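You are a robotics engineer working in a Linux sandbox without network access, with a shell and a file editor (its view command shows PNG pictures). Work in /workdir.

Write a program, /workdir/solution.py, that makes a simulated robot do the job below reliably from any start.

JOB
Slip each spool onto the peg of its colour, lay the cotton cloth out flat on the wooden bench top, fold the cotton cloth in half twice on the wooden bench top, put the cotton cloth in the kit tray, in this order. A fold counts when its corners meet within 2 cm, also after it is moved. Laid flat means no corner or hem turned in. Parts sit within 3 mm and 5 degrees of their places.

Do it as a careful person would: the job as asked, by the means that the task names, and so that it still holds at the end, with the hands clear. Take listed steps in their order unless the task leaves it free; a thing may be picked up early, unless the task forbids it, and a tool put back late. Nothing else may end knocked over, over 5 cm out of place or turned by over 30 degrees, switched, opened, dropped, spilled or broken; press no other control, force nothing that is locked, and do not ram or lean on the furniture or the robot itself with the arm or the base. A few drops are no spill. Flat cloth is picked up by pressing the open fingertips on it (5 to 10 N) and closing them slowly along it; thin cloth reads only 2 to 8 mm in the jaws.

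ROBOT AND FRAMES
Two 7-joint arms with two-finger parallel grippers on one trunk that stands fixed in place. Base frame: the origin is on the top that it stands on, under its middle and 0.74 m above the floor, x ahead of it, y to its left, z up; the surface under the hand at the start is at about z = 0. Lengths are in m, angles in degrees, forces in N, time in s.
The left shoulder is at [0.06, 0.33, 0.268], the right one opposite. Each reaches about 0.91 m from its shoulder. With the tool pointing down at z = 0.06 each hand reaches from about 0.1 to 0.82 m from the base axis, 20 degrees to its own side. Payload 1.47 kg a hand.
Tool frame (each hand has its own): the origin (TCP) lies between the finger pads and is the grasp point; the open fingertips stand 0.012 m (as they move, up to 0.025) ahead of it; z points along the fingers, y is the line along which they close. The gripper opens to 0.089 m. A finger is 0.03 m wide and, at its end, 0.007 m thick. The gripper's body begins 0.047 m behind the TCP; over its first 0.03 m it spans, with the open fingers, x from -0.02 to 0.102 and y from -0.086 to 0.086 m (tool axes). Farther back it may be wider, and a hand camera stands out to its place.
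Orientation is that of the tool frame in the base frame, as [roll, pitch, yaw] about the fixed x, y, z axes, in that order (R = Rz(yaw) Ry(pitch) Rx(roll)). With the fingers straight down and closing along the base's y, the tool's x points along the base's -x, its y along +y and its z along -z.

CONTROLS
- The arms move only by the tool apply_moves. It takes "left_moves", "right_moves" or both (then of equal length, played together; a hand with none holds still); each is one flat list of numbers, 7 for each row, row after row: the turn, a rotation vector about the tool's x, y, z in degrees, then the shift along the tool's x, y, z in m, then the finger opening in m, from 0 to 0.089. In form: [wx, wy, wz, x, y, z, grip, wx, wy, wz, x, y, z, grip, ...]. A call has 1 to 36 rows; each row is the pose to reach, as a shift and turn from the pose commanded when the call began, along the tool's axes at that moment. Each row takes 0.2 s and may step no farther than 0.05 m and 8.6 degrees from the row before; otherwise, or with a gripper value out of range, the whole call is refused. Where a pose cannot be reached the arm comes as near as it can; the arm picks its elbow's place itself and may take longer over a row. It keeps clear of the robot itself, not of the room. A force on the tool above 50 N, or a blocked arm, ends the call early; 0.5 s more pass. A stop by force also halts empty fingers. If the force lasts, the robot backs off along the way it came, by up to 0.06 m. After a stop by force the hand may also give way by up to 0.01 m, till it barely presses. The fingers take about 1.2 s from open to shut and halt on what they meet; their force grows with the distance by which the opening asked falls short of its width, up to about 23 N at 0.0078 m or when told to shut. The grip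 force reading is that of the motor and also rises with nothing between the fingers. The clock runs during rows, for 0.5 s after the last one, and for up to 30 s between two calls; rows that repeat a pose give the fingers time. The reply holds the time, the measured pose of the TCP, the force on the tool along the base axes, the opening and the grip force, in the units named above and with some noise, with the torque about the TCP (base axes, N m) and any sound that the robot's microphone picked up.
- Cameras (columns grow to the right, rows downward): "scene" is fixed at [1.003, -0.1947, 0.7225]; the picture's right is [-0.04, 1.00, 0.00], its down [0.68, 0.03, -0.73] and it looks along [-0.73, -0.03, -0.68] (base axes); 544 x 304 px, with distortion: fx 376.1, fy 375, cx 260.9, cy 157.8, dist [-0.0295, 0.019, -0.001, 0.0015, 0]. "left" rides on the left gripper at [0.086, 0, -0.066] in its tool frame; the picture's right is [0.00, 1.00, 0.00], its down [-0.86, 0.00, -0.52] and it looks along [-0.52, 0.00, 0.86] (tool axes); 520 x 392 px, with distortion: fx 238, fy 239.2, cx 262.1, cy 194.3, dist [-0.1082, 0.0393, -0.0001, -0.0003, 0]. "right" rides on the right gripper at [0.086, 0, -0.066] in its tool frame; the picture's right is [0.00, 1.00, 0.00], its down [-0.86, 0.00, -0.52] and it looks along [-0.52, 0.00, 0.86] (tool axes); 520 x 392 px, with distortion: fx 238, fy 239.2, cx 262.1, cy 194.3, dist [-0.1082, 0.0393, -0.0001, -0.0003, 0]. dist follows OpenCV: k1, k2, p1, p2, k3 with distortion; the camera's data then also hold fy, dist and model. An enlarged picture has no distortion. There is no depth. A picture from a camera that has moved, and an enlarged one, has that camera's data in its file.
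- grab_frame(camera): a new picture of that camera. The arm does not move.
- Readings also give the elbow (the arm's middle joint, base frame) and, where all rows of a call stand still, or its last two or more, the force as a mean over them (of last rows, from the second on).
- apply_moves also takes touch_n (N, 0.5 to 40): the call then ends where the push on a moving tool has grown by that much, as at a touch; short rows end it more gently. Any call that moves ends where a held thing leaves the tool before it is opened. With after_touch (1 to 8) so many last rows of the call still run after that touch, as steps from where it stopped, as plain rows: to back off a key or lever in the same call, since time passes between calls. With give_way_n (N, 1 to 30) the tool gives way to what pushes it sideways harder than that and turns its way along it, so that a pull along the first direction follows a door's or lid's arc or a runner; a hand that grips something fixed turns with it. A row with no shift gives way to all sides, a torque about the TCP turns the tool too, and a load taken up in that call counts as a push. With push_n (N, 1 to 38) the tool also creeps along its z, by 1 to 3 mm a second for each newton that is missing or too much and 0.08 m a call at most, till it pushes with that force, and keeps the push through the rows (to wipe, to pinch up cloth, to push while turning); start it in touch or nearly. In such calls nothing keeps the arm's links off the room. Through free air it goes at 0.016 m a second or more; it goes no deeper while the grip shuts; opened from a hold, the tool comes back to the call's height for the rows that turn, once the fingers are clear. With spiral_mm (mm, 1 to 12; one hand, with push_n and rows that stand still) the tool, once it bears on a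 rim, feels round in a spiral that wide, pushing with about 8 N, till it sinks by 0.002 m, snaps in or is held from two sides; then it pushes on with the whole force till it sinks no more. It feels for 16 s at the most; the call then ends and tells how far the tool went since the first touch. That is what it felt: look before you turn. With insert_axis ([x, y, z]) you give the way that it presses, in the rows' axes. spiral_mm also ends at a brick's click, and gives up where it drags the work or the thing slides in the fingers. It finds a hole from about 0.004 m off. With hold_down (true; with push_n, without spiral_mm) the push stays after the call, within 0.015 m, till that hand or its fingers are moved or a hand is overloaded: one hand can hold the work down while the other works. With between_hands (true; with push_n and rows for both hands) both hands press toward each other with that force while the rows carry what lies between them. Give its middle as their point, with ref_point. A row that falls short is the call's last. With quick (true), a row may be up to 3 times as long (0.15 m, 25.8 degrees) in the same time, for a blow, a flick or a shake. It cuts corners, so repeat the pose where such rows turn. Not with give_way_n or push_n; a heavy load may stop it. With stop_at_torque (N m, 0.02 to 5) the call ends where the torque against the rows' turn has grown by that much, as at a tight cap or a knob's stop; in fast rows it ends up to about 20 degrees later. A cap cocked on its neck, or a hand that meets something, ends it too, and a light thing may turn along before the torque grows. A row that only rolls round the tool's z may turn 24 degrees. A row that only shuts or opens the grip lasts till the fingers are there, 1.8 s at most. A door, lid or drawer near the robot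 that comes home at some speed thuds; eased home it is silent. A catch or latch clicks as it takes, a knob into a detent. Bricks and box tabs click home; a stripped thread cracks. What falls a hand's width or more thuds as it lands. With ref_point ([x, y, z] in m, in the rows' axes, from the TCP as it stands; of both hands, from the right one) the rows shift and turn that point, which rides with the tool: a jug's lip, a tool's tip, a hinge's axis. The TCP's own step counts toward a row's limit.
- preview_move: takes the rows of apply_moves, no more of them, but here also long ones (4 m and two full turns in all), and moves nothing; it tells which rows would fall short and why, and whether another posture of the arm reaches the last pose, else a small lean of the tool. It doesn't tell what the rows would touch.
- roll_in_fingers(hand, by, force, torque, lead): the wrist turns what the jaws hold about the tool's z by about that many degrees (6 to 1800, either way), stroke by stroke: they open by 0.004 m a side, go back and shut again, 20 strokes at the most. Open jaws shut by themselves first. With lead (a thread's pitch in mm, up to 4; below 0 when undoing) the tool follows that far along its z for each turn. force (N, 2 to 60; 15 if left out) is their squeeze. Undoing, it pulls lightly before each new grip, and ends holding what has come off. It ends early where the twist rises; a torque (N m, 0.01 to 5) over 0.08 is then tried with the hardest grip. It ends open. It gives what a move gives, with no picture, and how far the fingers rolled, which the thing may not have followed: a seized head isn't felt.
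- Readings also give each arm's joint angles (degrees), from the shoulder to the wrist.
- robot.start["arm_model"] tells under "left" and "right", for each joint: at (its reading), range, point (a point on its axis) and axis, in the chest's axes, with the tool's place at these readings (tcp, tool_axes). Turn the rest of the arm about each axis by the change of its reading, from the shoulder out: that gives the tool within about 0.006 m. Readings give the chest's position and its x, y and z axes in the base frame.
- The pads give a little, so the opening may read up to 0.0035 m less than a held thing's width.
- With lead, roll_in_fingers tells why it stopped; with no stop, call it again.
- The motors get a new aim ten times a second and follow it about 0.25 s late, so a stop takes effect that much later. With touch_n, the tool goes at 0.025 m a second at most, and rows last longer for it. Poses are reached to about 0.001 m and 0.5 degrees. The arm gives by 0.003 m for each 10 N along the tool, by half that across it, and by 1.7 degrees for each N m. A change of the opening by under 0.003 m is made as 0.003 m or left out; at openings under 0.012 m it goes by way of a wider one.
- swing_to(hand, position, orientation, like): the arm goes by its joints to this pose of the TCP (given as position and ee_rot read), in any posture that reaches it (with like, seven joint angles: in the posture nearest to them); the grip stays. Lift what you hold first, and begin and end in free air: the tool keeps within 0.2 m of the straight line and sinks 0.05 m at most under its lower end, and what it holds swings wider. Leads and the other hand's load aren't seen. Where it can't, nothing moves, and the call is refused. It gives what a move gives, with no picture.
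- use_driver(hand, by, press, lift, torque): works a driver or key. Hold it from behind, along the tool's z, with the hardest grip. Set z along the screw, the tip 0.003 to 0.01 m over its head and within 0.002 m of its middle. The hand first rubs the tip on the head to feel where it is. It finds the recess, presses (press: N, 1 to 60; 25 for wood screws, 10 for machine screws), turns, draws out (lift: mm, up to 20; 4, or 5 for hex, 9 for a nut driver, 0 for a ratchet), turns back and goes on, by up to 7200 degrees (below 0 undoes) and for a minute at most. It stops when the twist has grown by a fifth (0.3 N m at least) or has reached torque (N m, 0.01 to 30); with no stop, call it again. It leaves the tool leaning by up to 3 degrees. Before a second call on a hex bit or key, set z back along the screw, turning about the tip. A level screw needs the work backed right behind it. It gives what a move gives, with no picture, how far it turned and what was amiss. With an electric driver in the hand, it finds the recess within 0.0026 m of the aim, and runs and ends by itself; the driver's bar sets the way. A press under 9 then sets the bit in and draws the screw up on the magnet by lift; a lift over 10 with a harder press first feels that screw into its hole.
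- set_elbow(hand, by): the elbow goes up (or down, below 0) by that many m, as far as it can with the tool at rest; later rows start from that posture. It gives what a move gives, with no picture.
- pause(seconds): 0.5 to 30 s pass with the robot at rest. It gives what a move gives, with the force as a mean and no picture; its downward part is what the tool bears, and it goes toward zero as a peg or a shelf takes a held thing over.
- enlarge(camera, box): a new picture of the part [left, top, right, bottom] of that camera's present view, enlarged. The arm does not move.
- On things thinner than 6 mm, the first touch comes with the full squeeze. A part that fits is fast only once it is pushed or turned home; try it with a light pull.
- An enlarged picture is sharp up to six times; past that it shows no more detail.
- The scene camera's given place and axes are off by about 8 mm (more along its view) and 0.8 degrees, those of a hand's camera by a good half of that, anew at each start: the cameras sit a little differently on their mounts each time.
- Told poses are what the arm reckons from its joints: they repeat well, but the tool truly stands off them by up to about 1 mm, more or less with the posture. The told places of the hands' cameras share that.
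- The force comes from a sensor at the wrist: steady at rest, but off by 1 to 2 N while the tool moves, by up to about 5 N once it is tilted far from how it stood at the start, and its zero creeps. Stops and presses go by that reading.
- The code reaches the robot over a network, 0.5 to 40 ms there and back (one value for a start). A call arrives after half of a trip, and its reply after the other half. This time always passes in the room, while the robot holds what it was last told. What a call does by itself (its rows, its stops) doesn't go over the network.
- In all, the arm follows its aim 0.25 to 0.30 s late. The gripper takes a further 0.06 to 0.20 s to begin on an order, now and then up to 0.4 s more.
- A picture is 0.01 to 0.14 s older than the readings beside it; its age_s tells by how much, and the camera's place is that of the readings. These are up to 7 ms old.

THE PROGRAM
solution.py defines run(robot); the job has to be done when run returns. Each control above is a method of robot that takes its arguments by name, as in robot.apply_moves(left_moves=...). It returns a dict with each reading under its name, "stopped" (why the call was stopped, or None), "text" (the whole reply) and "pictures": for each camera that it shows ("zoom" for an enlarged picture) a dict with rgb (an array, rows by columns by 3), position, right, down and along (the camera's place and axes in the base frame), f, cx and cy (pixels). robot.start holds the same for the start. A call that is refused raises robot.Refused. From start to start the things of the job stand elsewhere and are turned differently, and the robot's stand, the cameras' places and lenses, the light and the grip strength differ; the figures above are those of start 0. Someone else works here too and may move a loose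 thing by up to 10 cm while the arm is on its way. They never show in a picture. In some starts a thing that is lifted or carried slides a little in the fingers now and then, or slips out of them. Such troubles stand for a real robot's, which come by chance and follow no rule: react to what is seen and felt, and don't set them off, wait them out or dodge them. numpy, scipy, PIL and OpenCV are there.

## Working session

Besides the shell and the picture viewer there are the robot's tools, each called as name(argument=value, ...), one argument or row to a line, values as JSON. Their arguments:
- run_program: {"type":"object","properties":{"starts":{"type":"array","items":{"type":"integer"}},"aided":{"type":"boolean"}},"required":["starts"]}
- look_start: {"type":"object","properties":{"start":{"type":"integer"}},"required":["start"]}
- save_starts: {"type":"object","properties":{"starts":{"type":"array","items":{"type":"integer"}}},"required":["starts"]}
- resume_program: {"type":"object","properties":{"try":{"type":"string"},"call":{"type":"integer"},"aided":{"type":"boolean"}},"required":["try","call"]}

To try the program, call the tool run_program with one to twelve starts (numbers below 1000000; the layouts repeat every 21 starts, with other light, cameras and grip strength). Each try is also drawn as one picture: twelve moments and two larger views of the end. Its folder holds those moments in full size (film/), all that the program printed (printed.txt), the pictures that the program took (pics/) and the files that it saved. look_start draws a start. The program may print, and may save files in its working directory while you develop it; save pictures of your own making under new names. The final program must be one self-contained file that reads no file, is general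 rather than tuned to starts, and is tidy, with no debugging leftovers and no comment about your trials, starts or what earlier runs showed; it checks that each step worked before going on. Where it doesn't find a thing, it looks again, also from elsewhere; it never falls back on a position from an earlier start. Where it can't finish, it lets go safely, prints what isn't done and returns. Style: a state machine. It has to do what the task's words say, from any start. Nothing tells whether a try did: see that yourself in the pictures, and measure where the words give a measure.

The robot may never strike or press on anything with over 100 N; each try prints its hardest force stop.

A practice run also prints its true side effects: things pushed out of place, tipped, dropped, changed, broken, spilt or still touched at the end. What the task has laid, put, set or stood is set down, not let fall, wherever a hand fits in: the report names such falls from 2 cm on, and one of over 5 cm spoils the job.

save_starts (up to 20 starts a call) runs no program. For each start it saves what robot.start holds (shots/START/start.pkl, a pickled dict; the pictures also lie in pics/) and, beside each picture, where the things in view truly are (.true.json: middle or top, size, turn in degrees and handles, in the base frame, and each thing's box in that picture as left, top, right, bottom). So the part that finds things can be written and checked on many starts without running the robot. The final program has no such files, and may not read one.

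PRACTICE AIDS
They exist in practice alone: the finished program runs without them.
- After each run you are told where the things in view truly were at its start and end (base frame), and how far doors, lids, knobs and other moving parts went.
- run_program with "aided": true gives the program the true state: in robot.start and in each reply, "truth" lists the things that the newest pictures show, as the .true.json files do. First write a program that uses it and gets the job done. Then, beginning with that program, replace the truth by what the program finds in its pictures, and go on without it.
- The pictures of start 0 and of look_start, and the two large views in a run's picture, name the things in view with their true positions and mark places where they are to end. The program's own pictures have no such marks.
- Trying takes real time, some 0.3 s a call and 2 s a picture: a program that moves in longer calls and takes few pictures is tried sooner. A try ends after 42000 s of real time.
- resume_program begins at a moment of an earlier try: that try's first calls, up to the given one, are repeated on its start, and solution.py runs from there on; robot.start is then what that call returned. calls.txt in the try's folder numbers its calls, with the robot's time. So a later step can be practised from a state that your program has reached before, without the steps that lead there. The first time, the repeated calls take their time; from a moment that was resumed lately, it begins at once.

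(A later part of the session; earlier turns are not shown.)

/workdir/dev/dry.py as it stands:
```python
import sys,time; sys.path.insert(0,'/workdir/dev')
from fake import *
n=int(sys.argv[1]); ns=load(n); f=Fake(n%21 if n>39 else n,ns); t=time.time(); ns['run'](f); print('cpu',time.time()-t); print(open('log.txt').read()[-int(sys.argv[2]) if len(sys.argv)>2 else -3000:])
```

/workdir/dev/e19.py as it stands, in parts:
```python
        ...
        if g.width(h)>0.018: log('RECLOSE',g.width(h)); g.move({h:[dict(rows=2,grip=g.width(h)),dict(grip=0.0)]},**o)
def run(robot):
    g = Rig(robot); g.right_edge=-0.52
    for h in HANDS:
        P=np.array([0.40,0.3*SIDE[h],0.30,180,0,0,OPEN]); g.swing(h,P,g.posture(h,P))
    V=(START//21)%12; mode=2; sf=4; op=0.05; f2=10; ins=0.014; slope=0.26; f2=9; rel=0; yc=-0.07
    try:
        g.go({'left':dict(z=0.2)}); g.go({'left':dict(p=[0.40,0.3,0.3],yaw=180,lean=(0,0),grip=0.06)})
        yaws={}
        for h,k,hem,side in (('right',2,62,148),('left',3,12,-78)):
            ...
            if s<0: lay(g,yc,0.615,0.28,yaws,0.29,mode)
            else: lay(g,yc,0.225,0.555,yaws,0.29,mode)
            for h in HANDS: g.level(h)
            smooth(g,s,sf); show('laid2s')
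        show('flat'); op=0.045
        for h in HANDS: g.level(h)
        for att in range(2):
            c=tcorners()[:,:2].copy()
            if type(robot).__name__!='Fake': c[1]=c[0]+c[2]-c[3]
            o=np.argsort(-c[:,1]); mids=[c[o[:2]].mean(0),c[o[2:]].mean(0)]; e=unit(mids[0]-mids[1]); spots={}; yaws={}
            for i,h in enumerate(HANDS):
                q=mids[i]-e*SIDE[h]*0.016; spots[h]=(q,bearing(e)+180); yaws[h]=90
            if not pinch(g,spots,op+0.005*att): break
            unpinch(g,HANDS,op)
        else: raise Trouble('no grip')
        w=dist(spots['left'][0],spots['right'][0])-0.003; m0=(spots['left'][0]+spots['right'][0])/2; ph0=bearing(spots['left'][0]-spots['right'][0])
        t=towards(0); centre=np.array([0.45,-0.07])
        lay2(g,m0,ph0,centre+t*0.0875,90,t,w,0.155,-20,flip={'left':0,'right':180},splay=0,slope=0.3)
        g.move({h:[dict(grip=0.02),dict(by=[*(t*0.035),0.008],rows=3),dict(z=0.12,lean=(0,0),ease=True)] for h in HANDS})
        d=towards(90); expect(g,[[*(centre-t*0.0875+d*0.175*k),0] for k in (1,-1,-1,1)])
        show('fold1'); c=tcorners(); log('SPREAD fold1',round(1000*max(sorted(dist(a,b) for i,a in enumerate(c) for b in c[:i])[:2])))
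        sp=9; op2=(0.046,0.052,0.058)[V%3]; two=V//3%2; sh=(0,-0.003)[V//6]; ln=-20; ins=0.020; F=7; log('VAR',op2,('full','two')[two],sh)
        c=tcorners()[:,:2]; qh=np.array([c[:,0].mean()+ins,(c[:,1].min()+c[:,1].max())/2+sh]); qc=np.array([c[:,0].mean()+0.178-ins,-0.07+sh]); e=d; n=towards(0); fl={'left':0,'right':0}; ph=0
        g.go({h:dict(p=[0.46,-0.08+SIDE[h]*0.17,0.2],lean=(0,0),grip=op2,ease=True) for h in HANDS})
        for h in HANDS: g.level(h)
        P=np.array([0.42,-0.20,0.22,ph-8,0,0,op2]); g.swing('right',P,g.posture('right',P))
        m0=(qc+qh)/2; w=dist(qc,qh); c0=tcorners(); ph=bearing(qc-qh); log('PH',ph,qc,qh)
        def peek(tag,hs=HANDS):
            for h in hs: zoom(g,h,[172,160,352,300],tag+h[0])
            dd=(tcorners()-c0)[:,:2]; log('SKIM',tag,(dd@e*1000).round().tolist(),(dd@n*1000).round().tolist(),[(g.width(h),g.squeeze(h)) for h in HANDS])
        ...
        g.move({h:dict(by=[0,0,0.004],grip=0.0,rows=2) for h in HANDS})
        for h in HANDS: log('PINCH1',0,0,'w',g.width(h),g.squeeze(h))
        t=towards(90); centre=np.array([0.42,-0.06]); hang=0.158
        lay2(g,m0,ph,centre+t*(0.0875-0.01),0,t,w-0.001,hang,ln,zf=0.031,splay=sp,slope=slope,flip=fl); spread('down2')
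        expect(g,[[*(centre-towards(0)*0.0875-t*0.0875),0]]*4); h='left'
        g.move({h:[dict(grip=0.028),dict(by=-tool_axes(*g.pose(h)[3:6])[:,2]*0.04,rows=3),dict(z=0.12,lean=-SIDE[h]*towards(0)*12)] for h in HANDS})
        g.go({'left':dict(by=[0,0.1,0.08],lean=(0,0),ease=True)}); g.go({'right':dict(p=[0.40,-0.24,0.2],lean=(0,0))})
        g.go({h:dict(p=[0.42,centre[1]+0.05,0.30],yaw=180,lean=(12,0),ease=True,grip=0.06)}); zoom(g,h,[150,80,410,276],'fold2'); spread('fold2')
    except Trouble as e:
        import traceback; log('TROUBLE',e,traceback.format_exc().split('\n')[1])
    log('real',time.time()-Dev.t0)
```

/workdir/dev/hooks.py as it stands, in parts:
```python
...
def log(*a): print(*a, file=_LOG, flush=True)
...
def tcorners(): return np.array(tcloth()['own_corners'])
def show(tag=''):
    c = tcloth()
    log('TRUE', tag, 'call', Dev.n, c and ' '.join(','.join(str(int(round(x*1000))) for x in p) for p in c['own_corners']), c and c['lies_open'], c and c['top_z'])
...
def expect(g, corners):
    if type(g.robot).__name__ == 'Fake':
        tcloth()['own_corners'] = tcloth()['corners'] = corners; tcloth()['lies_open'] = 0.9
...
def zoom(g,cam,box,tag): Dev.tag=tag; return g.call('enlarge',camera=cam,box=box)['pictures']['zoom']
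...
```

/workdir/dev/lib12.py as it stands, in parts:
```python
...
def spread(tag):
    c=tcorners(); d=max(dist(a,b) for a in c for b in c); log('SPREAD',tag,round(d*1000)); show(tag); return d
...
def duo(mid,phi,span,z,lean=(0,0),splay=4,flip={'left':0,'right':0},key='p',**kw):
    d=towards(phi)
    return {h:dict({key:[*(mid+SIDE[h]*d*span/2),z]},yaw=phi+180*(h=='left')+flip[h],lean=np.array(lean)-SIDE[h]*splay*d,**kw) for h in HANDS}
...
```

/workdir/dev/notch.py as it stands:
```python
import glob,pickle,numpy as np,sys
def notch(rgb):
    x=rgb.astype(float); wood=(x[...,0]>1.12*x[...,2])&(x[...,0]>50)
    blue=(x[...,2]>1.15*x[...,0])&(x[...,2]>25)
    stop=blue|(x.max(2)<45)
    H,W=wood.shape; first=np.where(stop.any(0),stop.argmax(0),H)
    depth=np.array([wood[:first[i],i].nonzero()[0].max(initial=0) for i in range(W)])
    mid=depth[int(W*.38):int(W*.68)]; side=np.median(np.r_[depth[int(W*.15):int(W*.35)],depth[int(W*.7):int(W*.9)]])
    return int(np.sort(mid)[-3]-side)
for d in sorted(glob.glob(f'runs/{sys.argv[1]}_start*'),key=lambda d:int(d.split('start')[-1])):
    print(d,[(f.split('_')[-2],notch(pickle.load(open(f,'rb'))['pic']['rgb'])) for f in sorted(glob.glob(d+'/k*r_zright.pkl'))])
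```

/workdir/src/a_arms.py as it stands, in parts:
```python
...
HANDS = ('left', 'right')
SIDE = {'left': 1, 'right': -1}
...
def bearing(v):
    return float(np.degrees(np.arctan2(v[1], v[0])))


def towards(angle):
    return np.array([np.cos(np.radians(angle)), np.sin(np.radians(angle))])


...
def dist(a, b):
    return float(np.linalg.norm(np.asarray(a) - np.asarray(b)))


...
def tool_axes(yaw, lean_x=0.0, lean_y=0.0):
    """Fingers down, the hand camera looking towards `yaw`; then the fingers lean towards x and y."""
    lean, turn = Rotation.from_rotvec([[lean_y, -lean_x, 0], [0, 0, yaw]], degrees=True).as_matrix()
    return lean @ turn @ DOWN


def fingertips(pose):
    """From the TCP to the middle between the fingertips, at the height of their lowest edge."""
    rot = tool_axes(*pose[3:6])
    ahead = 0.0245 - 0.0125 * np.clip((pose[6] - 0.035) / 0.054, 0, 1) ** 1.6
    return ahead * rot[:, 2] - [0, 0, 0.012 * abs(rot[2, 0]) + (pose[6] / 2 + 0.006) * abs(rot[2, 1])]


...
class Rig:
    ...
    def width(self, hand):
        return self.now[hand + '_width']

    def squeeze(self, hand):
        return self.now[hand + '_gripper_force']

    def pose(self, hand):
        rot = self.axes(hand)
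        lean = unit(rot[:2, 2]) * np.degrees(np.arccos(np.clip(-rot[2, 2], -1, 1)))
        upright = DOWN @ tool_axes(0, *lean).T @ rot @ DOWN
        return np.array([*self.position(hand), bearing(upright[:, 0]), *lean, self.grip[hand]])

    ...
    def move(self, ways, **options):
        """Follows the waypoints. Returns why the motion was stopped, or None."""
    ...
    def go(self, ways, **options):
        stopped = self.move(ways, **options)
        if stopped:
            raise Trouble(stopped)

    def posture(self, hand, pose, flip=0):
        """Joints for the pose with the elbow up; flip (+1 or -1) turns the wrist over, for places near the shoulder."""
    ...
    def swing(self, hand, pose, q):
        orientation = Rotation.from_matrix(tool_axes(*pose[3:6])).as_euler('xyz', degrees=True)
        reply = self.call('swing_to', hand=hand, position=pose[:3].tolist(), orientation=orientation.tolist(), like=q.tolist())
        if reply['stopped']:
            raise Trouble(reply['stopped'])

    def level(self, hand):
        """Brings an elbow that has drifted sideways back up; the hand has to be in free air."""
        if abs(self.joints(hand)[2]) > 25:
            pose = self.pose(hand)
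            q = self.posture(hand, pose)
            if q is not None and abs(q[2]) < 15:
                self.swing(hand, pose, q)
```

```bash
cd /workdir; python3 - <<'EOF'
s=open('dev/e19.py').read()
a=s.index("        sp=9; op2=")
b=s.index("    except Trouble as e:")
new='''        sp=11; mode2=('two','two','two','two','two','two','two','two','kink','kink','one','one')[V]; seed=(0.012,0.022)[V%2]; op2=(0.046,0.052)[V//2%2]-0.004*(V%2); ln=-20; F=7; log('VAR',mode2,seed,op2)
        c=tcorners()[:,:2]; ym=(c[:,1].min()+c[:,1].max())/2; xh=c[:,0].mean(); qh=np.array([xh+(0.018 if mode2=='one' else 0.024),ym]); qc=np.array([xh+0.150,(ym-0.07)/2]); e=d; n=towards(0); fl={'left':0,'right':0}; ph=0
        g.go({h:dict(p=[0.46,-0.08+SIDE[h]*0.17,0.2],lean=(0,0),grip=0.084,ease=True) for h in HANDS})
        for h in HANDS: g.level(h)
        P=np.array([0.42,-0.20,0.22,ph-8,0,0,0.084]); g.swing('right',P,g.posture('right',P))
        m0=(qc+qh)/2; w=dist(qc,qh); c0=tcorners(); ph=bearing(qc-qh); log('PH',ph,qc,qh); hs=('right',) if mode2=='one' else HANDS
        if mode2=='one': sp=0
        only=lambda ways:{h:ways[h] for h in hs}
        def peek(tag,hs=('right',)):
            for h in hs: pic=zoom(g,h,[172,160,352,300],tag+h[0])
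            dd=(tcorners()-c0)[:,:2]; k=notch(pic['rgb']); log('SKIM',tag,(dd@e*1000).round().tolist(),(dd@n*1000).round().tolist(),[(g.width(h),g.squeeze(h)) for h in HANDS],'notch',k); return k
        at=lambda z,grip:only(duo(m0,ph,w,z,key='tip',splay=sp,flip=fl,grip=grip))
        seq=lambda *st:{h:[s[h] for s in st] for h in hs}
        g.go(seq(duo(m0,ph,w+0.03,0.10,splay=sp+3,flip=fl),at(0.024,0.084)))
        for att in range(3):
            g.go(seq(at(0.012,0.084),at(0.006,0.084)))
            g.move({h:[dict(rows=6),dict(grip=0.084-seed-0.006*att)] for h in hs},push_n=F); peek('s')
            g.move(seq(at(0.022,0.080),at(0.026,op2),at(0.026,op2),at(0.014,op2),at(0.006,op2)))
            g.move({h:[dict(rows=6),dict(grip=op2-0.022)] for h in hs},push_n=F)
            if peek('a',hs)>27 or att==2: break
            g.move({h:[dict(rows=2),dict(grip=op2+seed+0.004,rows=8)] for h in hs},push_n=F); peek('u')
            g.move(seq(at(0.02,op2+seed+0.004),at(0.02,0.084)))
        g.move({h:[dict(z=0.0045-fingertips(np.r_[g.pose(h)[:6],0.0])[2],rows=2),dict(grip=0.0)] for h in hs}); peek('b',hs)
        g.move({h:dict(by=[0,0,0.012],grip=0.0,rows=2) for h in hs}); peek('c')
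        for h in HANDS: log('PINCH1',0,0,'w',g.width(h),g.squeeze(h))
        if mode2=='kink':
            g.go({'left':[dict(by=[0,0,-0.008]),dict(grip=0.03,rows=2),dict(by=[0.01,0,0.05]),dict(p=[0.52,0.12,0.2],lean=(0,0),ease=True)]}); hs=('right',); sp=0
        t=towards(90); end=np.array([0.39,0.06]); w-=0.001; top=0.19; kw=dict(splay=sp,flip=fl); zf=0.031
        path=[(0.285,top,0),(0.15,top-0.034,0),(0.10,top-0.058,0.15),(0.045,0.085,0.6),(0.015,zf+0.02,1),(0,zf,1)]; start=end-t*path[0][0]
        g.go(seq(duo(m0,ph,w,top+0.02,step=0.025,ease=True,**kw),duo(start,0,w,top+0.02,step=0.03,ease=True,**kw),duo(start,0,w,top+0.01,ease=True,rows=4,**kw))); show('hanging')
        g.go(seq(*[duo(end-t*s,0,w,hh,t*ln*k,step=0.022,ease=k<0.1,**kw) for s,hh,k in path])); spread('down2')
        centre=end-t*0.08; expect(g,[[*(centre-towards(0)*0.0875-t*0.0875),0]]*4); h=hs[0]; held=g.pose(h); up=-tool_axes(*held[3:6])[:,2]
        g.move({h:[dict(grip=0.028),dict(by=-tool_axes(*g.pose(h)[3:6])[:,2]*0.04,rows=3),dict(z=0.12,lean=-SIDE[h]*towards(0)*12)] for h in hs})
        g.go({'left':dict(p=[0.46,0.16,0.2],lean=(0,0),ease=True)}); g.go({'right':dict(p=[0.40,-0.32,0.2],lean=(0,0))})
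        g.go({'left':dict(p=[0.40,centre[1]+0.02,0.30],yaw=180,lean=(12,0),ease=True,grip=0.06)}); zoom(g,'left',[150,80,410,276],'fold2'); spread('fold2')
        if h=='left':
            opr=0.04; g.go({h:[dict(p=held[:3]+up*0.07,yaw=held[3],lean=held[4:6],grip=opr),dict(p=held[:3]+up*0.03)]})
            zt=max(held[2],0.002-fingertips(np.r_[held[:6],opr])[2]); g.go({h:dict(p=[*held[:2],zt],step=0.015)})
            g.move({h:[dict(rows=1),dict(grip=0.0,z=held[2]-0.001,rows=4),dict(rows=2)]})
            g.move({h:dict(by=[0,0,0.015],grip=0.0,rows=2)}); log('PINCH1',0,0,'w',g.width(h),g.squeeze(h))
            t=towards(60); end=np.array([0.47,0.12]); y=held[3]+15; P=lambda s,z:[*(end-t*s),z]
            g.go({h:[dict(p=P(0.2,0.29),yaw=y,lean=(0,0),step=0.03,ease=True),dict(p=P(0.36,0.28),step=0.03,ease=True),dict(rows=4)]}); spread('hangC')
            g.go({h:[dict(p=P(s,z),lean=-20*k*t,step=0.025,ease=k<0.1) for s,z,k in ((0.36,0.262,0),(0.2,0.222,0),(0.09,0.14,0.5),(0.02,0.06,1),(0,0.033,1))]}); spread('down3')
            g.move({h:[dict(grip=0.03,rows=2),dict(by=[0,0,0.03],rows=2),dict(z=0.14,lean=(0,0))]})
            g.go({h:dict(p=[0.42,0.03,0.30],yaw=180,lean=(12,0),ease=True,grip=0.06)}); zoom(g,h,[150,80,410,276],'fold3'); spread('carried')
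'''
s=s[:a]+new+s[b:]
s=s.replace("def run(robot):","""def notch(rgb):
    x=rgb.astype(float); wood=(x[...,0]>1.12*x[...,2])&(x[...,0]>50)
    blue=(x[...,2]>1.15*x[...,0])&(x[...,2]>25)
    stop=blue|(x.max(2)<45)
    H,W=wood.shape; first=np.where(stop.any(0),stop.argmax(0),H)
    depth=np.array([wood[:first[i],i].nonzero()[0].max(initial=0) for i in range(W)])
    mid=depth[int(W*.38):int(W*.68)]; side=np.median(np.r_[depth[int(W*.15):int(W*.35)],depth[int(W*.7):int(W*.9)]])
    return int(np.sort(mid)[-3]-side)
def run(robot):""")
s=s.replace("c[1]=c[0]+c[2]-c[3]","c[1]=c[0]+c[2]-c[3]")
open('dev/e20.py','w').write(s)
EOF
cat src/a_arms.py dev/hooks.py dev/lib12.py dev/e20.py > solution.py; for s in 20 41 188 230; do python3 dev/dry.py $s 700 | cut -c1-200; done
```

```text
cpu 1.4064574241638184
.0] w=0.002 gf=22 j=[33, 32, 33, 113, -41, 61, -89]  
SPREAD down2 350
TRUE down2 call 65 363,105,0 363,-245,0 363,-245,0 363,105,0 0.9 0.084
  [66] t=151.2 l p=[0.46, 0.0736, 0.12] o=[180, -12, 0] F=[0.0, 0.0, 0.0] w=0.028 gf=0 j=[4, 18, 28, 114, -2, 61, 33]  
  [66] t=151.2 r p=[0.32, 0.0736, 0.12] o=[0, 12, 0] F=[0.0, 0.0, 0.0] w=0.028 gf=0 j=[19, 10, 42, 129, -26, 41, -100]  
  [67] t=152.3 l p=[0.46, 0.16, 0.2] o=[180, 0, 0] F=[0.0, 0.0, 0.0] w=0.028 gf=0 j=[-3, -5, 26, 127, 3, 58, 21]  
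WHY ('IK', 'right', [0.391, -0.276, 0.191], [0.02, 0.0, -1.0], [4.0, -25.0, 21.0, 150.0, 9.0, 50.0, -163.0])
TROUBLE no safe path   File "/workdir/solution.py", line 606, in run
real 1.4113030433654785

cpu 1.479172945022583
.0] w=0.002 gf=22 j=[33, 32, 33, 113, -41, 61, -89]  
SPREAD down2 350
TRUE down2 call 65 363,105,0 363,-245,0 363,-245,0 363,105,0 0.9 0.084
  [66] t=151.2 l p=[0.46, 0.0736, 0.12] o=[180, -12, 0] F=[0.0, 0.0, 0.0] w=0.028 gf=0 j=[4, 18, 28, 114, -2, 61, 33]  
  [66] t=151.2 r p=[0.32, 0.0736, 0.12] o=[0, 12, 0] F=[0.0, 0.0, 0.0] w=0.028 gf=0 j=[19, 10, 42, 129, -26, 41, -100]  
  [67] t=152.3 l p=[0.46, 0.16, 0.2] o=[180, 0, 0] F=[0.0, 0.0, 0.0] w=0.028 gf=0 j=[-3, -5, 26, 127, 3, 58, 21]  
WHY ('IK', 'right', [0.391, -0.276, 0.191], [0.02, 0.0, -1.0], [4.0, -25.0, 21.0, 150.0, 9.0, 50.0, -163.0])
TROUBLE no safe path   File "/workdir/solution.py", line 606, in run
real 1.4819416999816895

cpu 1.430185317993164
l 65 363,105,0 363,-245,0 363,-245,0 363,105,0 0.9 0.084
  [66] t=151.8 r p=[0.3275, 0.06, 0.031] o=[0, 0, -20] F=[0.0, 0.0, 0.0] w=0.002 gf=22 j=[35, 33, 28, 109, -28, 63, -101]  
SPREAD down2 350
TRUE down2 call 66 363,105,0 363,-245,0 363,-245,0 363,105,0 0.9 0.084
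  [67] t=153.9 r p=[0.3275, 0.0737, 0.12] o=[0, 12, 0] F=[0.0, 0.0, 0.0] w=0.028 gf=0 j=[27, 9, 33, 128, -24, 40, -102]  
  [68] t=154.8 l p=[0.46, 0.16, 0.2] o=[-180, 0, 0] F=[0.0, 0.0, 0.0] w=0.03 gf=0 j=[0, -5, 23, 127, 2, 58, 21]  
WHY ('IK', 'right', [0.4, -0.32, 0.2], [0.0, 0.0, -1.0], [4.0, -25.0, 5.0, 148.0, 2.0, 56.0, -173.0])
TROUBLE no safe path   File "/workdir/solution.py", line 606, in run
real 1.4331300258636475

cpu 1.3479909896850586
 363,105,0 363,-245,0 363,-245,0 363,105,0 0.9 0.084
  [63] t=147.7 r p=[0.3245, 0.06, 0.031] o=[0, 0, -20] F=[0.0, 0.0, 0.0] w=0.002 gf=22 j=[41, 31, 21, 109, -24, 61, -104]  
SPREAD down2 350
TRUE down2 call 63 363,105,0 363,-245,0 363,-245,0 363,105,0 0.9 0.084
  [64] t=149.8 r p=[0.3245, 0.0737, 0.12] o=[0, 12, 0] F=[0.0, 0.0, 0.0] w=0.028 gf=0 j=[36, 8, 24, 129, -22, 40, -104]  
  [65] t=150.7 l p=[0.46, 0.16, 0.2] o=[-90, 0, 0] F=[0.0, 0.0, 0.0] w=0.084 gf=0 j=[15, -5, 7, 127, 1, 58, 112]  
WHY ('IK', 'right', [0.4, -0.32, 0.2], [0.0, 0.0, -1.0], [13.0, -25.0, -4.0, 148.0, -2.0, 56.0, -169.0])
TROUBLE no safe path   File "/workdir/solution.py", line 606, in run
real 1.3508327007293701
```

```bash
cd /workdir; sed -i "s/g.go({'right':dict(p=\[0.40,-0.32,0.2\],lean=(0,0))})/g.go({'right':dict(p=[0.42,-0.32,0.2],lean=(0,0),yaw=-50)}); g.level('left')/" dev/e20.py; cat src/a_arms.py dev/hooks.py dev/lib12.py dev/e20.py > solution.py; for s in 20 188 230; do python3 dev/dry.py $s 500 | cut -c1-200; done; python3 dev/dry.py 41 9000 | grep -A40 'VAR' | cut -c1-150 | head -50
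```

```text
cpu 1.3991177082061768
F=[0.0, 0.0, 0.0] w=0.002 gf=22 j=[22, 20, -1, 127, 32, 41, 10]  
SPREAD down3 0
TRUE down3 call 77 302,-108,0 302,-108,0 302,-108,0 302,-108,0 0.9 0.084
  [78] t=176.1 l p=[0.47, 0.12, 0.14] o=[-165, 0, 0] F=[0.0, 0.0, 0.0] w=0.03 gf=0 j=[32, 5, -5, 127, 1, 49, 42]  
  [79] t=177.6 l p=[0.42, 0.03, 0.3] o=[180, 12, 0] F=[0.0, 0.0, 0.0] w=0.06 gf=0 j=[40, -9, 3, 117, -9, 63, 47]  
SPREAD carried 0
TRUE carried call 80 302,-108,0 302,-108,0 302,-108,0 302,-108,0 0.9 0.084
real 1.4017457962036133

cpu 0.9607782363891602
f=0 j=[27, 9, 33, 128, -24, 40, -102]  
  [68] t=154.8 l p=[0.46, 0.16, 0.2] o=[-180, 0, 0] F=[0.0, 0.0, 0.0] w=0.03 gf=0 j=[0, -5, 23, 127, 2, 58, 21]  
  [69] t=157.1 r p=[0.42, -0.32, 0.2] o=[-50, 0, 0] F=[0.0, 0.0, 0.0] w=0.028 gf=0 j=[-1, -19, 3, 141, 1, 58, -129]  
  [70] t=158.6 l p=[0.4, -0.0, 0.3] o=[-180, 12, 0] F=[0.0, 0.0, 0.0] w=0.06 gf=0 j=[8, -10, 37, 116, -3, 63, 47]  
SPREAD fold2 0
TRUE fold2 call 71 302,-108,0 302,-108,0 302,-108,0 302,-108,0 0.9 0.084
real 0.9628040790557861

cpu 0.9355199337005615
0 j=[36, 8, 24, 129, -22, 40, -104]  
  [65] t=150.7 l p=[0.46, 0.16, 0.2] o=[-90, 0, 0] F=[0.0, 0.0, 0.0] w=0.084 gf=0 j=[15, -5, 7, 127, 1, 58, 112]  
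  [66] t=153.0 r p=[0.42, -0.32, 0.2] o=[-50, 0, 0] F=[0.0, 0.0, 0.0] w=0.028 gf=0 j=[8, -19, -6, 141, -2, 58, -126]  
  [67] t=155.9 l p=[0.4, -0.0, 0.3] o=[-180, 12, 0] F=[0.0, 0.0, 0.0] w=0.06 gf=0 j=[30, -8, 17, 116, -7, 64, 50]  
SPREAD fold2 0
TRUE fold2 call 68 302,-108,0 302,-108,0 302,-108,0 302,-108,0 0.9 0.084
real 0.9376132488250732

VAR two 0.022 0.041999999999999996
  [49] t=125.9 l p=[0.46, 0.09, 0.2] o=[-90, 0, 0] F=[0.0, 0.0, 0.0] w=0.084 gf=0 j=[19, 1, 12, 120, 0, 58, 121]  
  [49] t=125.9 r p=[0.46, -0.25, 0.2] o=[-90, 0, 0] F=[0.0, 0.0, 0.0] w=0.084 gf=0 j=[27, -10, -15, 132, -3, 58, -76]  
  [50] t=129.4 r p=[0.42, -0.2, 0.22] o=[-8, 0, 0] F=[0.0, 0.0, 0.0] w=0.084 gf=0 j=[20, -16, 0, 135, 0, 61, -152]  
PH 0.0 [ 0.5125 -0.07  ] [ 0.3865 -0.07  ]
  [51] t=132.7 l p=[0.5151, -0.07, 0.0398] o=[-180, -11, 0] F=[0.0, 0.0, 0.0] w=0.084 gf=0 j=[23, 48, 23, 81, -11, 63, 45]  
  [51] t=132.7 r p=[0.3839, -0.07, 0.0398] o=[0, 11, 0] F=[0.0, 0.0, 0.0] w=0.084 gf=0 j=[22, 8, 16, 146, -29, 19, -116]  
  [52] t=133.6 l p=[0.5151, -0.07, 0.0218] o=[-180, -11, 0] F=[0.0, 0.0, 0.0] w=0.084 gf=0 j=[23, 50, 22, 81, -11, 61, 45]  
  [52] t=133.6 r p=[0.3839, -0.07, 0.0218] o=[0, 11, 0] F=[0.0, 0.0, 0.0] w=0.084 gf=0 j=[23, 12, 14, 146, -34, 17, -111]  
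  [53] t=135.5 l p=[0.5151, -0.07, 0.0218] o=[-180, -11, 0] F=[0.0, 0.0, 0.0] w=0.062 gf=0 j=[23, 50, 22, 81, -11, 61, 45] push_n=7 
  [53] t=135.5 r p=[0.3839, -0.07, 0.0218] o=[0, 11, 0] F=[0.0, 0.0, 0.0] w=0.062 gf=0 j=[23, 12, 14, 146, -34, 17, -111] push_n=7 
SKIM s [0.0, 0.0, 0.0, 0.0] [0.0, 0.0, 0.0, 0.0] [(np.float64(0.062), 0), (np.float64(0.062), 0)] notch 151
  [55] t=137.0 l p=[0.5171, -0.07, 0.0319] o=[-180, -11, 0] F=[0.0, 0.0, 0.0] w=0.042 gf=0 j=[23, 49, 22, 80, -11, 62, 45]  
  [55] t=137.0 r p=[0.3819, -0.07, 0.0319] o=[0, 11, 0] F=[0.0, 0.0, 0.0] w=0.042 gf=0 j=[22, 10, 16, 146, -32, 18, -113]  
  [56] t=138.9 l p=[0.5171, -0.07, 0.0319] o=[-180, -11, 0] F=[0.0, 0.0, 0.0] w=0.02 gf=0 j=[23, 49, 22, 80, -11, 62, 45] push_n=7 
  [56] t=138.9 r p=[0.3819, -0.07, 0.0319] o=[0, 11, 0] F=[0.0, 0.0, 0.0] w=0.02 gf=0 j=[22, 10, 16, 146, -32, 18, -113] push_n=7 
SKIM a [0.0, 0.0, 0.0, 0.0] [0.0, 0.0, 0.0, 0.0] [(np.float64(0.02), 0), (np.float64(0.02), 0)] notch 151
  [59] t=140.0 l p=[0.5171, -0.07, 0.0308] o=[-180, -11, 0] F=[0.0, 0.0, 0.0] w=0.002 gf=22 j=[23, 49, 22, 80, -11, 62, 45]  
  [59] t=140.0 r p=[0.3819, -0.07, 0.0308] o=[0, 11, 0] F=[0.0, 0.0, 0.0] w=0.002 gf=22 j=[22, 10, 16, 146, -32, 18, -113]  
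SKIM b [0.0, 0.0, 0.0, 0.0] [0.0, 0.0, 0.0, 0.0] [(0.002, 22), (0.002, 22)] notch 151
  [62] t=140.9 l p=[0.5171, -0.07, 0.0428] o=[-180, -11, 0] F=[0.0, 0.0, 0.0] w=0.002 gf=22 j=[23, 48, 23, 80, -11, 63, 45]  
  [62] t=140.9 r p=[0.3819, -0.07, 0.0428] o=[0, 11, 0] F=[0.0, 0.0, 0.0] w=0.002 gf=22 j=[21, 8, 18, 147, -28, 20, -116]  
SKIM c [0.0, 0.0, 0.0, 0.0] [0.0, 0.0, 0.0, 0.0] [(0.002, 22), (0.002, 22)] notch 151
PINCH1 0 0 w 0.002 22
PINCH1 0 0 w 0.002 22
  [64] t=144.8 l p=[0.4525, -0.225, 0.2] o=[180, -7, -5] F=[0.0, 0.0, 0.0] w=0.002 gf=22 j=[40, 51, 25, 49, -11, 83, 58]  
  [64] t=144.8 r p=[0.3275, -0.225, 0.2] o=[0, -5, -8] F=[0.0, 0.0, 0.0] w=0.002 gf=22 j=[17, -28, 7, 147, -2, 69, -156]  
TRUE hanging call 64 363,105,0 363,-245,0 363,-245,0 363,105,0 0.9 0.084
  [65] t=149.3 l p=[0.4525, 0.06, 0.031] o=[180, -11, -20] F=[0.0, 0.0, 0.0] w=0.002 gf=22 j=[-5, 26, 33, 127, 17, 34, 11]  
  [65] t=149.3 r p=[0.3275, 0.06, 0.031] o=[0, 11, -20] F=[0.0, 0.0, 0.0] w=0.002 gf=22 j=[33, 32, 33, 113, -41, 61, -89]  
SPREAD down2 350
TRUE down2 call 65 363,105,0 363,-245,0 363,-245,0 363,105,0 0.9 0.084
  [66] t=151.2 l p=[0.46, 0.0736, 0.12] o=[180, -12, 0] F=[0.0, 0.0, 0.0] w=0.028 gf=0 j=[4, 18, 28, 114, -2, 61, 33]  
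  [66] t=151.2 r p=[0.32, 0.0736, 0.12] o=[0, 12, 0] F=[0.0, 0.0, 0.0] w=0.028 gf=0 j=[19, 10, 42, 129, -26, 41, -100]  
  [67] t=152.3 l p=[0.46, 0.16, 0.2] o=[180, 0, 0] F=[0.0, 0.0, 0.0] w=0.028 gf=0 j=[-3, -5, 26, 127, 3, 58, 21]  
  [68] t=154.6 r p=[0.42, -0.32, 0.2] o=[-50, 0, 0] F=[0.0, 0.0, 0.0] w=0.028 gf=0 j=[-10, -20, 10, 141, 4, 58, -132]  
  [69] t=158.1 l p=[0.46, 0.16, 0.2] o=[180, 0, 0] F=[0.0, 0.0, 0.0] w=0.028 gf=0 j=[23, -5, 0, 127, 0, 58, 23]  
  [70] t=159.6 l p=[0.4, 0.0, 0.3] o=[180, 12, 0] F=[0.0, 0.0, 0.0] w=0.06 gf=0 j=[32, -8, 15, 116, -8, 64, 50]  
SPREAD fold2 0
TRUE fold2 call 71 302,-108,0 302,-108,0 302,-108,0 302,-108,0 0.9 0.084
  [72] t=161.3 l p=[0.4581, 0.0702, 0.0586] o=[180, -11, -20] F=[0.0, 0.0, 0.0] w=0.04 gf=0 j=[23, 18, 2, 125, 33, 43, -1]  
```

```bash
cd /workdir; sed -i "s/end=np.array(\[0.47,0.12\])/end=np.array([0.49,0.10])/" dev/e20.py; cat src/a_arms.py dev/hooks.py dev/lib12.py dev/e20.py > solution.py; python3 dev/dry.py 20 200 | cut -c1-200
```

```text
cpu 1.3352034091949463
012), [15, 11], 'wall', [np.float64(0.165), np.float64(0.083)], [[0.31, -0.21, 0.27], [0.41, -0.33, 0.19]])
TROUBLE no safe path   File "/workdir/solution.py", line 614, in run
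real 1.337637186050415
```

run_program(
  starts=[20,41,62,83,104,125,146,167,188,209,230,251],
  aided=true,
)

```text
start 20: the program ran to its end; ended at 127 s after 52 calls; force stops 0; side effects: kit cloth is still touched; picture: runs/026_start20/film.png
truly, at the start (base frame, m): twine spool middle [0.507, 0.232, 0.027], turned 170.0 degrees; twine spool middle [0.514, 0.332, 0.027], turned 170.0 degrees; twine spool middle [0.38, 0.264, 0.027], turned 170.0 degrees; twine spool middle [0.422, 0.358, 0.027], turned 170.0 degrees; cotton cloth middle [0.284, -0.3, 0.026], its own corners [[0.187, -0.368, 0.001], [0.284, -0.344, 0.02], [0.389, -0.386, 0.002], [0.233, -0.181, 0.001]], 28% lying open; wooden bench top top [0.218, 0.18, 0.0], turned 90.0 degrees; kit tray top [0.458, 0.3, 0.006], turned -10.0 degrees; kit tray middle [0.463, 0.331, 0.025], turned -10.0 degrees
truly, at the end (base frame, m): twine spool middle [0.507, 0.232, 0.027], turned 170.0 degrees; twine spool middle [0.514, 0.332, 0.027], turned 170.0 degrees; twine spool middle [0.38, 0.264, 0.027], turned 170.0 degrees; twine spool middle [0.422, 0.358, 0.027], turned 170.0 degrees; cotton cloth middle [0.451, -0.074, 0.005], its own corners [[0.363, 0.07, 0.001], [0.366, -0.205, 0.012], [0.363, -0.227, 0.004], [0.369, 0.074, 0.001]], 43% lying open; wooden bench top top [0.218, 0.18, 0.0], turned 90.0 degrees; kit tray top [0.458, 0.3, 0.006], turned -10.0 degrees; kit tray middle [0.463, 0.331, 0.025], turned -10.0 degrees

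start 41: the program ran to its end; ended at 139 s after 53 calls; force stops 0; side effects: kit cloth is still touched; picture: runs/026_start41/film.png
truly, at the start (base frame, m): twine spool middle [0.507, 0.232, 0.027], turned 170.0 degrees; twine spool middle [0.514, 0.332, 0.027], turned 170.0 degrees; twine spool middle [0.38, 0.264, 0.027], turned 170.0 degrees; twine spool middle [0.422, 0.358, 0.027], turned 170.0 degrees; cotton cloth middle [0.284, -0.3, 0.026], its own corners [[0.187, -0.368, 0.001], [0.284, -0.344, 0.02], [0.389, -0.386, 0.002], [0.233, -0.181, 0.001]], 28% lying open; wooden bench top top [0.218, 0.18, 0.0], turned 90.0 degrees; kit tray top [0.458, 0.3, 0.006], turned -10.0 degrees; kit tray middle [0.463, 0.331, 0.025], turned -10.0 degrees
truly, at the end (base frame, m): twine spool middle [0.507, 0.232, 0.027], turned 170.0 degrees; twine spool middle [0.514, 0.332, 0.027], turned 170.0 degrees; twine spool middle [0.38, 0.264, 0.027], turned 170.0 degrees; twine spool middle [0.422, 0.358, 0.027], turned 170.0 degrees; cotton cloth middle [0.388, -0.026, 0.004], its own corners [[0.297, -0.102, 0.001], [0.309, -0.104, 0.014], [0.305, -0.106, 0.005], [0.3, -0.106, 0.001]], 26% lying open; wooden bench top top [0.218, 0.18, 0.0], turned 90.0 degrees; kit tray top [0.458, 0.3, 0.006], turned -10.0 degrees; kit tray middle [0.463, 0.331, 0.025], turned -10.0 degrees

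start 62: the program ran to its end; ended at 143 s after 53 calls; force stops 0; side effects: kit cloth is still touched; picture: runs/026_start62/film.png
truly, at the start (base frame, m): twine spool middle [0.507, 0.232, 0.027], turned 170.0 degrees; twine spool middle [0.514, 0.332, 0.027], turned 170.0 degrees; twine spool middle [0.38, 0.264, 0.027], turned 170.0 degrees; twine spool middle [0.422, 0.358, 0.027], turned 170.0 degrees; cotton cloth middle [0.284, -0.3, 0.026], its own corners [[0.187, -0.368, 0.001], [0.284, -0.344, 0.02], [0.389, -0.386, 0.002], [0.233, -0.181, 0.001]], 28% lying open; wooden bench top top [0.218, 0.18, 0.0], turned 90.0 degrees; kit tray top [0.458, 0.3, 0.006], turned -10.0 degrees; kit tray middle [0.463, 0.331, 0.025], turned -10.0 degrees
truly, at the end (base frame, m): twine spool middle [0.507, 0.232, 0.027], turned 170.0 degrees; twine spool middle [0.514, 0.332, 0.027], turned 170.0 degrees; twine spool middle [0.38, 0.264, 0.027], turned 170.0 degrees; twine spool middle [0.422, 0.358, 0.027], turned 170.0 degrees; cotton cloth middle [0.448, -0.063, 0.013], its own corners [[0.352, 0.064, 0.001], [0.356, -0.179, 0.007], [0.376, -0.222, 0.003], [0.364, 0.089, 0.001]], 42% lying open; wooden bench top top [0.218, 0.18, 0.0], turned 90.0 degrees; kit tray top [0.458, 0.3, 0.006], turned -10.0 degrees; kit tray middle [0.463, 0.331, 0.025], turned -10.0 degrees

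start 83: the program ran to its end; ended at 109 s after 42 calls; force stops 0; side effects: kit cloth is still touched; picture: runs/026_start83/film.png
truly, at the start (base frame, m): twine spool middle [0.507, 0.232, 0.027], turned 170.0 degrees; twine spool middle [0.514, 0.332, 0.027], turned 170.0 degrees; twine spool middle [0.38, 0.264, 0.027], turned 170.0 degrees; twine spool middle [0.422, 0.358, 0.027], turned 170.0 degrees; cotton cloth middle [0.284, -0.3, 0.026], its own corners [[0.187, -0.368, 0.001], [0.284, -0.344, 0.02], [0.389, -0.386, 0.002], [0.233, -0.181, 0.001]], 28% lying open; wooden bench top top [0.218, 0.18, 0.0], turned 90.0 degrees; kit tray top [0.458, 0.3, 0.006], turned -10.0 degrees; kit tray middle [0.463, 0.331, 0.025], turned -10.0 degrees
truly, at the end (base frame, m): twine spool middle [0.507, 0.232, 0.027], turned 170.0 degrees; twine spool middle [0.514, 0.332, 0.027], turned 170.0 degrees; twine spool middle [0.38, 0.264, 0.027], turned 170.0 degrees; twine spool middle [0.422, 0.358, 0.027], turned 170.0 degrees; cotton cloth middle [0.453, -0.069, 0.004], its own corners [[0.37, 0.088, 0.002], [0.375, -0.213, 0.012], [0.371, -0.229, 0.005], [0.37, 0.087, 0.001]], 43% lying open; wooden bench top top [0.218, 0.18, 0.0], turned 90.0 degrees; kit tray top [0.458, 0.3, 0.006], turned -10.0 degrees; kit tray middle [0.463, 0.331, 0.025], turned -10.0 degrees

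start 104: the program ran to its end; ended at 114 s after 42 calls; force stops 0; side effects: kit cloth is still touched; picture: runs/026_start104/film.png
truly, at the start (base frame, m): twine spool middle [0.507, 0.232, 0.027], turned 170.0 degrees; twine spool middle [0.514, 0.332, 0.027], turned 170.0 degrees; twine spool middle [0.38, 0.264, 0.027], turned 170.0 degrees; twine spool middle [0.422, 0.358, 0.027], turned 170.0 degrees; cotton cloth middle [0.284, -0.3, 0.026], its own corners [[0.187, -0.368, 0.001], [0.284, -0.344, 0.02], [0.389, -0.386, 0.002], [0.233, -0.181, 0.001]], 28% lying open; wooden bench top top [0.218, 0.18, 0.0], turned 90.0 degrees; kit tray top [0.458, 0.3, 0.006], turned -10.0 degrees; kit tray middle [0.463, 0.331, 0.025], turned -10.0 degrees
truly, at the end (base frame, m): twine spool middle [0.507, 0.232, 0.027], turned 170.0 degrees; twine spool middle [0.514, 0.332, 0.027], turned 170.0 degrees; twine spool middle [0.38, 0.264, 0.027], turned 170.0 degrees; twine spool middle [0.422, 0.358, 0.027], turned 170.0 degrees; cotton cloth middle [0.45, -0.068, 0.004], its own corners [[0.365, 0.09, 0.002], [0.37, -0.212, 0.012], [0.365, -0.23, 0.003], [0.366, 0.089, 0.001]], 45% lying open; wooden bench top top [0.218, 0.18, 0.0], turned 90.0 degrees; kit tray top [0.458, 0.3, 0.006], turned -10.0 degrees; kit tray middle [0.463, 0.331, 0.025], turned -10.0 degrees

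start 125: the program ran to its end; ended at 116 s after 42 calls; force stops 0; side effects: kit cloth is still touched; picture: runs/026_start125/film.png
truly, at the start (base frame, m): twine spool middle [0.507, 0.232, 0.027], turned 170.0 degrees; twine spool middle [0.514, 0.332, 0.027], turned 170.0 degrees; twine spool middle [0.38, 0.264, 0.027], turned 170.0 degrees; twine spool middle [0.422, 0.358, 0.027], turned 170.0 degrees; cotton cloth middle [0.284, -0.3, 0.026], its own corners [[0.187, -0.368, 0.001], [0.284, -0.344, 0.02], [0.389, -0.386, 0.002], [0.233, -0.181, 0.001]], 28% lying open; wooden bench top top [0.218, 0.18, 0.0], turned 90.0 degrees; kit tray top [0.458, 0.3, 0.006], turned -10.0 degrees; kit tray middle [0.463, 0.331, 0.025], turned -10.0 degrees
truly, at the end (base frame, m): twine spool middle [0.507, 0.232, 0.027], turned 170.0 degrees; twine spool middle [0.514, 0.332, 0.027], turned 170.0 degrees; twine spool middle [0.38, 0.264, 0.027], turned 170.0 degrees; twine spool middle [0.422, 0.358, 0.027], turned 170.0 degrees; cotton cloth middle [0.453, -0.081, 0.004], its own corners [[0.385, 0.084, 0.002], [0.36, -0.223, 0.012], [0.36, -0.229, 0.006], [0.383, 0.084, 0.001]], 44% lying open; wooden bench top top [0.218, 0.18, 0.0], turned 90.0 degrees; kit tray top [0.458, 0.3, 0.006], turned -10.0 degrees; kit tray middle [0.463, 0.331, 0.025], turned -10.0 degrees

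start 146: the program ran to its end; ended at 132 s after 52 calls; force stops 0; side effects: kit cloth is still touched; picture: runs/026_start146/film.png
truly, at the start (base frame, m): twine spool middle [0.507, 0.232, 0.027], turned 170.0 degrees; twine spool middle [0.514, 0.332, 0.027], turned 170.0 degrees; twine spool middle [0.38, 0.264, 0.027], turned 170.0 degrees; twine spool middle [0.422, 0.358, 0.027], turned 170.0 degrees; cotton cloth middle [0.284, -0.3, 0.026], its own corners [[0.187, -0.368, 0.001], [0.284, -0.344, 0.02], [0.389, -0.386, 0.002], [0.233, -0.181, 0.001]], 28% lying open; wooden bench top top [0.218, 0.18, 0.0], turned 90.0 degrees; kit tray top [0.458, 0.3, 0.006], turned -10.0 degrees; kit tray middle [0.463, 0.331, 0.025], turned -10.0 degrees
truly, at the end (base frame, m): twine spool middle [0.507, 0.232, 0.027], turned 170.0 degrees; twine spool middle [0.514, 0.332, 0.027], turned 170.0 degrees; twine spool middle [0.38, 0.264, 0.027], turned 170.0 degrees; twine spool middle [0.422, 0.358, 0.027], turned 170.0 degrees; cotton cloth middle [0.458, -0.069, 0.004], its own corners [[0.377, 0.086, 0.001], [0.386, -0.215, 0.012], [0.386, -0.232, 0.002], [0.378, 0.086, 0.001]], 43% lying open; wooden bench top top [0.218, 0.18, 0.0], turned 90.0 degrees; kit tray top [0.458, 0.3, 0.006], turned -10.0 degrees; kit tray middle [0.463, 0.331, 0.025], turned -10.0 degrees

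start 167: the program ran to its end; ended at 139 s after 53 calls; force stops 0; side effects: kit cloth is still touched; picture: runs/026_start167/film.png
truly, at the start (base frame, m): twine spool middle [0.507, 0.232, 0.027], turned 170.0 degrees; twine spool middle [0.514, 0.332, 0.027], turned 170.0 degrees; twine spool middle [0.38, 0.264, 0.027], turned 170.0 degrees; twine spool middle [0.422, 0.358, 0.027], turned 170.0 degrees; cotton cloth middle [0.284, -0.3, 0.026], its own corners [[0.187, -0.368, 0.001], [0.284, -0.344, 0.02], [0.389, -0.386, 0.002], [0.233, -0.181, 0.001]], 28% lying open; wooden bench top top [0.218, 0.18, 0.0], turned 90.0 degrees; kit tray top [0.458, 0.3, 0.006], turned -10.0 degrees; kit tray middle [0.463, 0.331, 0.025], turned -10.0 degrees
truly, at the end (base frame, m): twine spool middle [0.507, 0.232, 0.027], turned 170.0 degrees; twine spool middle [0.514, 0.332, 0.027], turned 170.0 degrees; twine spool middle [0.38, 0.264, 0.027], turned 170.0 degrees; twine spool middle [0.422, 0.358, 0.027], turned 170.0 degrees; cotton cloth middle [0.423, -0.032, 0.006], its own corners [[0.314, -0.105, 0.001], [0.301, -0.085, 0.011], [0.468, -0.168, 0.001], [0.469, -0.063, 0.001]], 32% lying open; wooden bench top top [0.218, 0.18, 0.0], turned 90.0 degrees; kit tray top [0.458, 0.3, 0.006], turned -10.0 degrees; kit tray middle [0.463, 0.331, 0.025], turned -10.0 degrees

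start 188: the program ran to its end; ended at 128 s after 50 calls; force stops 0; side effects: none; picture: runs/026_start188/film.png
truly, at the start (base frame, m): twine spool middle [0.507, 0.232, 0.027], turned 170.0 degrees; twine spool middle [0.514, 0.332, 0.027], turned 170.0 degrees; twine spool middle [0.38, 0.264, 0.027], turned 170.0 degrees; twine spool middle [0.422, 0.358, 0.027], turned 170.0 degrees; cotton cloth middle [0.284, -0.3, 0.026], its own corners [[0.187, -0.368, 0.001], [0.284, -0.344, 0.02], [0.389, -0.386, 0.002], [0.233, -0.181, 0.001]], 28% lying open; wooden bench top top [0.218, 0.18, 0.0], turned 90.0 degrees; kit tray top [0.458, 0.3, 0.006], turned -10.0 degrees; kit tray middle [0.463, 0.331, 0.025], turned -10.0 degrees
truly, at the end (base frame, m): twine spool middle [0.507, 0.232, 0.027], turned 170.0 degrees; twine spool middle [0.514, 0.332, 0.027], turned 170.0 degrees; twine spool middle [0.38, 0.264, 0.027], turned 170.0 degrees; twine spool middle [0.422, 0.358, 0.027], turned 170.0 degrees; cotton cloth middle [0.353, -0.036, 0.007], its own corners [[0.244, -0.08, 0.001], [0.261, -0.088, 0.014], [0.251, -0.09, 0.003], [0.251, -0.089, 0.002]], 25% lying open; wooden bench top top [0.218, 0.18, 0.0], turned 90.0 degrees; kit tray top [0.458, 0.3, 0.006], turned -10.0 degrees

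start 209: the program ran to its end; ended at 132 s after 50 calls; force stops 0; side effects: none; picture: runs/026_start209/film.png
truly, at the start (base frame, m): twine spool middle [0.507, 0.232, 0.027], turned 170.0 degrees; twine spool middle [0.514, 0.332, 0.027], turned 170.0 degrees; twine spool middle [0.38, 0.264, 0.027], turned 170.0 degrees; twine spool middle [0.422, 0.358, 0.027], turned 170.0 degrees; cotton cloth middle [0.284, -0.3, 0.026], its own corners [[0.187, -0.368, 0.001], [0.284, -0.344, 0.02], [0.389, -0.386, 0.002], [0.233, -0.181, 0.001]], 28% lying open; wooden bench top top [0.218, 0.18, 0.0], turned 90.0 degrees; kit tray top [0.458, 0.3, 0.006], turned -10.0 degrees; kit tray middle [0.463, 0.331, 0.025], turned -10.0 degrees
truly, at the end (base frame, m): twine spool middle [0.507, 0.232, 0.027], turned 170.0 degrees; twine spool middle [0.514, 0.332, 0.027], turned 170.0 degrees; twine spool middle [0.38, 0.264, 0.027], turned 170.0 degrees; twine spool middle [0.422, 0.358, 0.027], turned 170.0 degrees; cotton cloth middle [0.343, -0.038, 0.006], its own corners [[0.224, -0.064, 0.001], [0.243, -0.074, 0.017], [0.24, -0.083, 0.009], [0.236, -0.075, 0.002]], 26% lying open; wooden bench top top [0.218, 0.18, 0.0], turned 90.0 degrees; kit tray top [0.458, 0.3, 0.006], turned -10.0 degrees

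start 230: the program ran to its end; ended at 125 s after 47 calls; force stops 0; side effects: none; picture: runs/026_start230/film.png
truly, at the start (base frame, m): twine spool middle [0.507, 0.232, 0.027], turned 170.0 degrees; twine spool middle [0.514, 0.332, 0.027], turned 170.0 degrees; twine spool middle [0.38, 0.264, 0.027], turned 170.0 degrees; twine spool middle [0.422, 0.358, 0.027], turned 170.0 degrees; cotton cloth middle [0.284, -0.3, 0.026], its own corners [[0.187, -0.368, 0.001], [0.284, -0.344, 0.02], [0.389, -0.386, 0.002], [0.233, -0.181, 0.001]], 28% lying open; wooden bench top top [0.218, 0.18, 0.0], turned 90.0 degrees; kit tray top [0.458, 0.3, 0.006], turned -10.0 degrees; kit tray middle [0.463, 0.331, 0.025], turned -10.0 degrees
truly, at the end (base frame, m): twine spool middle [0.507, 0.232, 0.027], turned 170.0 degrees; twine spool middle [0.514, 0.332, 0.027], turned 170.0 degrees; twine spool middle [0.38, 0.264, 0.027], turned 170.0 degrees; twine spool middle [0.422, 0.358, 0.027], turned 170.0 degrees; cotton cloth middle [0.353, -0.027, 0.008], its own corners [[0.289, -0.087, 0.001], [0.249, -0.062, 0.011], [0.243, -0.077, 0.004], [0.275, -0.089, 0.001]], 25% lying open; wooden bench top top [0.218, 0.18, 0.0], turned 90.0 degrees; kit tray top [0.458, 0.3, 0.006], turned -10.0 degrees

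start 251: the program ran to its end; ended at 125 s after 47 calls; force stops 0; side effects: none; picture: runs/026_start251/film.png
truly, at the start (base frame, m): twine spool middle [0.507, 0.232, 0.027], turned 170.0 degrees; twine spool middle [0.514, 0.332, 0.027], turned 170.0 degrees; twine spool middle [0.38, 0.264, 0.027], turned 170.0 degrees; twine spool middle [0.422, 0.358, 0.027], turned 170.0 degrees; cotton cloth middle [0.284, -0.3, 0.026], its own corners [[0.187, -0.368, 0.001], [0.284, -0.344, 0.02], [0.389, -0.386, 0.002], [0.233, -0.181, 0.001]], 28% lying open; kit tray top [0.458, 0.3, 0.006], turned -10.0 degrees; kit tray middle [0.463, 0.331, 0.025], turned -10.0 degrees
truly, at the end (base frame, m): twine spool middle [0.507, 0.232, 0.027], turned 170.0 degrees; twine spool middle [0.514, 0.332, 0.027], turned 170.0 degrees; twine spool middle [0.38, 0.264, 0.027], turned 170.0 degrees; twine spool middle [0.422, 0.358, 0.027], turned 170.0 degrees; cotton cloth middle [0.362, -0.06, 0.014], its own corners [[0.292, -0.097, 0.034], [0.315, -0.088, 0.046], [0.351, -0.227, 0.002], [0.388, 0.073, 0.001]], 26% lying open; wooden bench top top [0.218, 0.18, 0.0], turned 90.0 degrees; kit tray top [0.458, 0.3, 0.006], turned -10.0 degrees
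```

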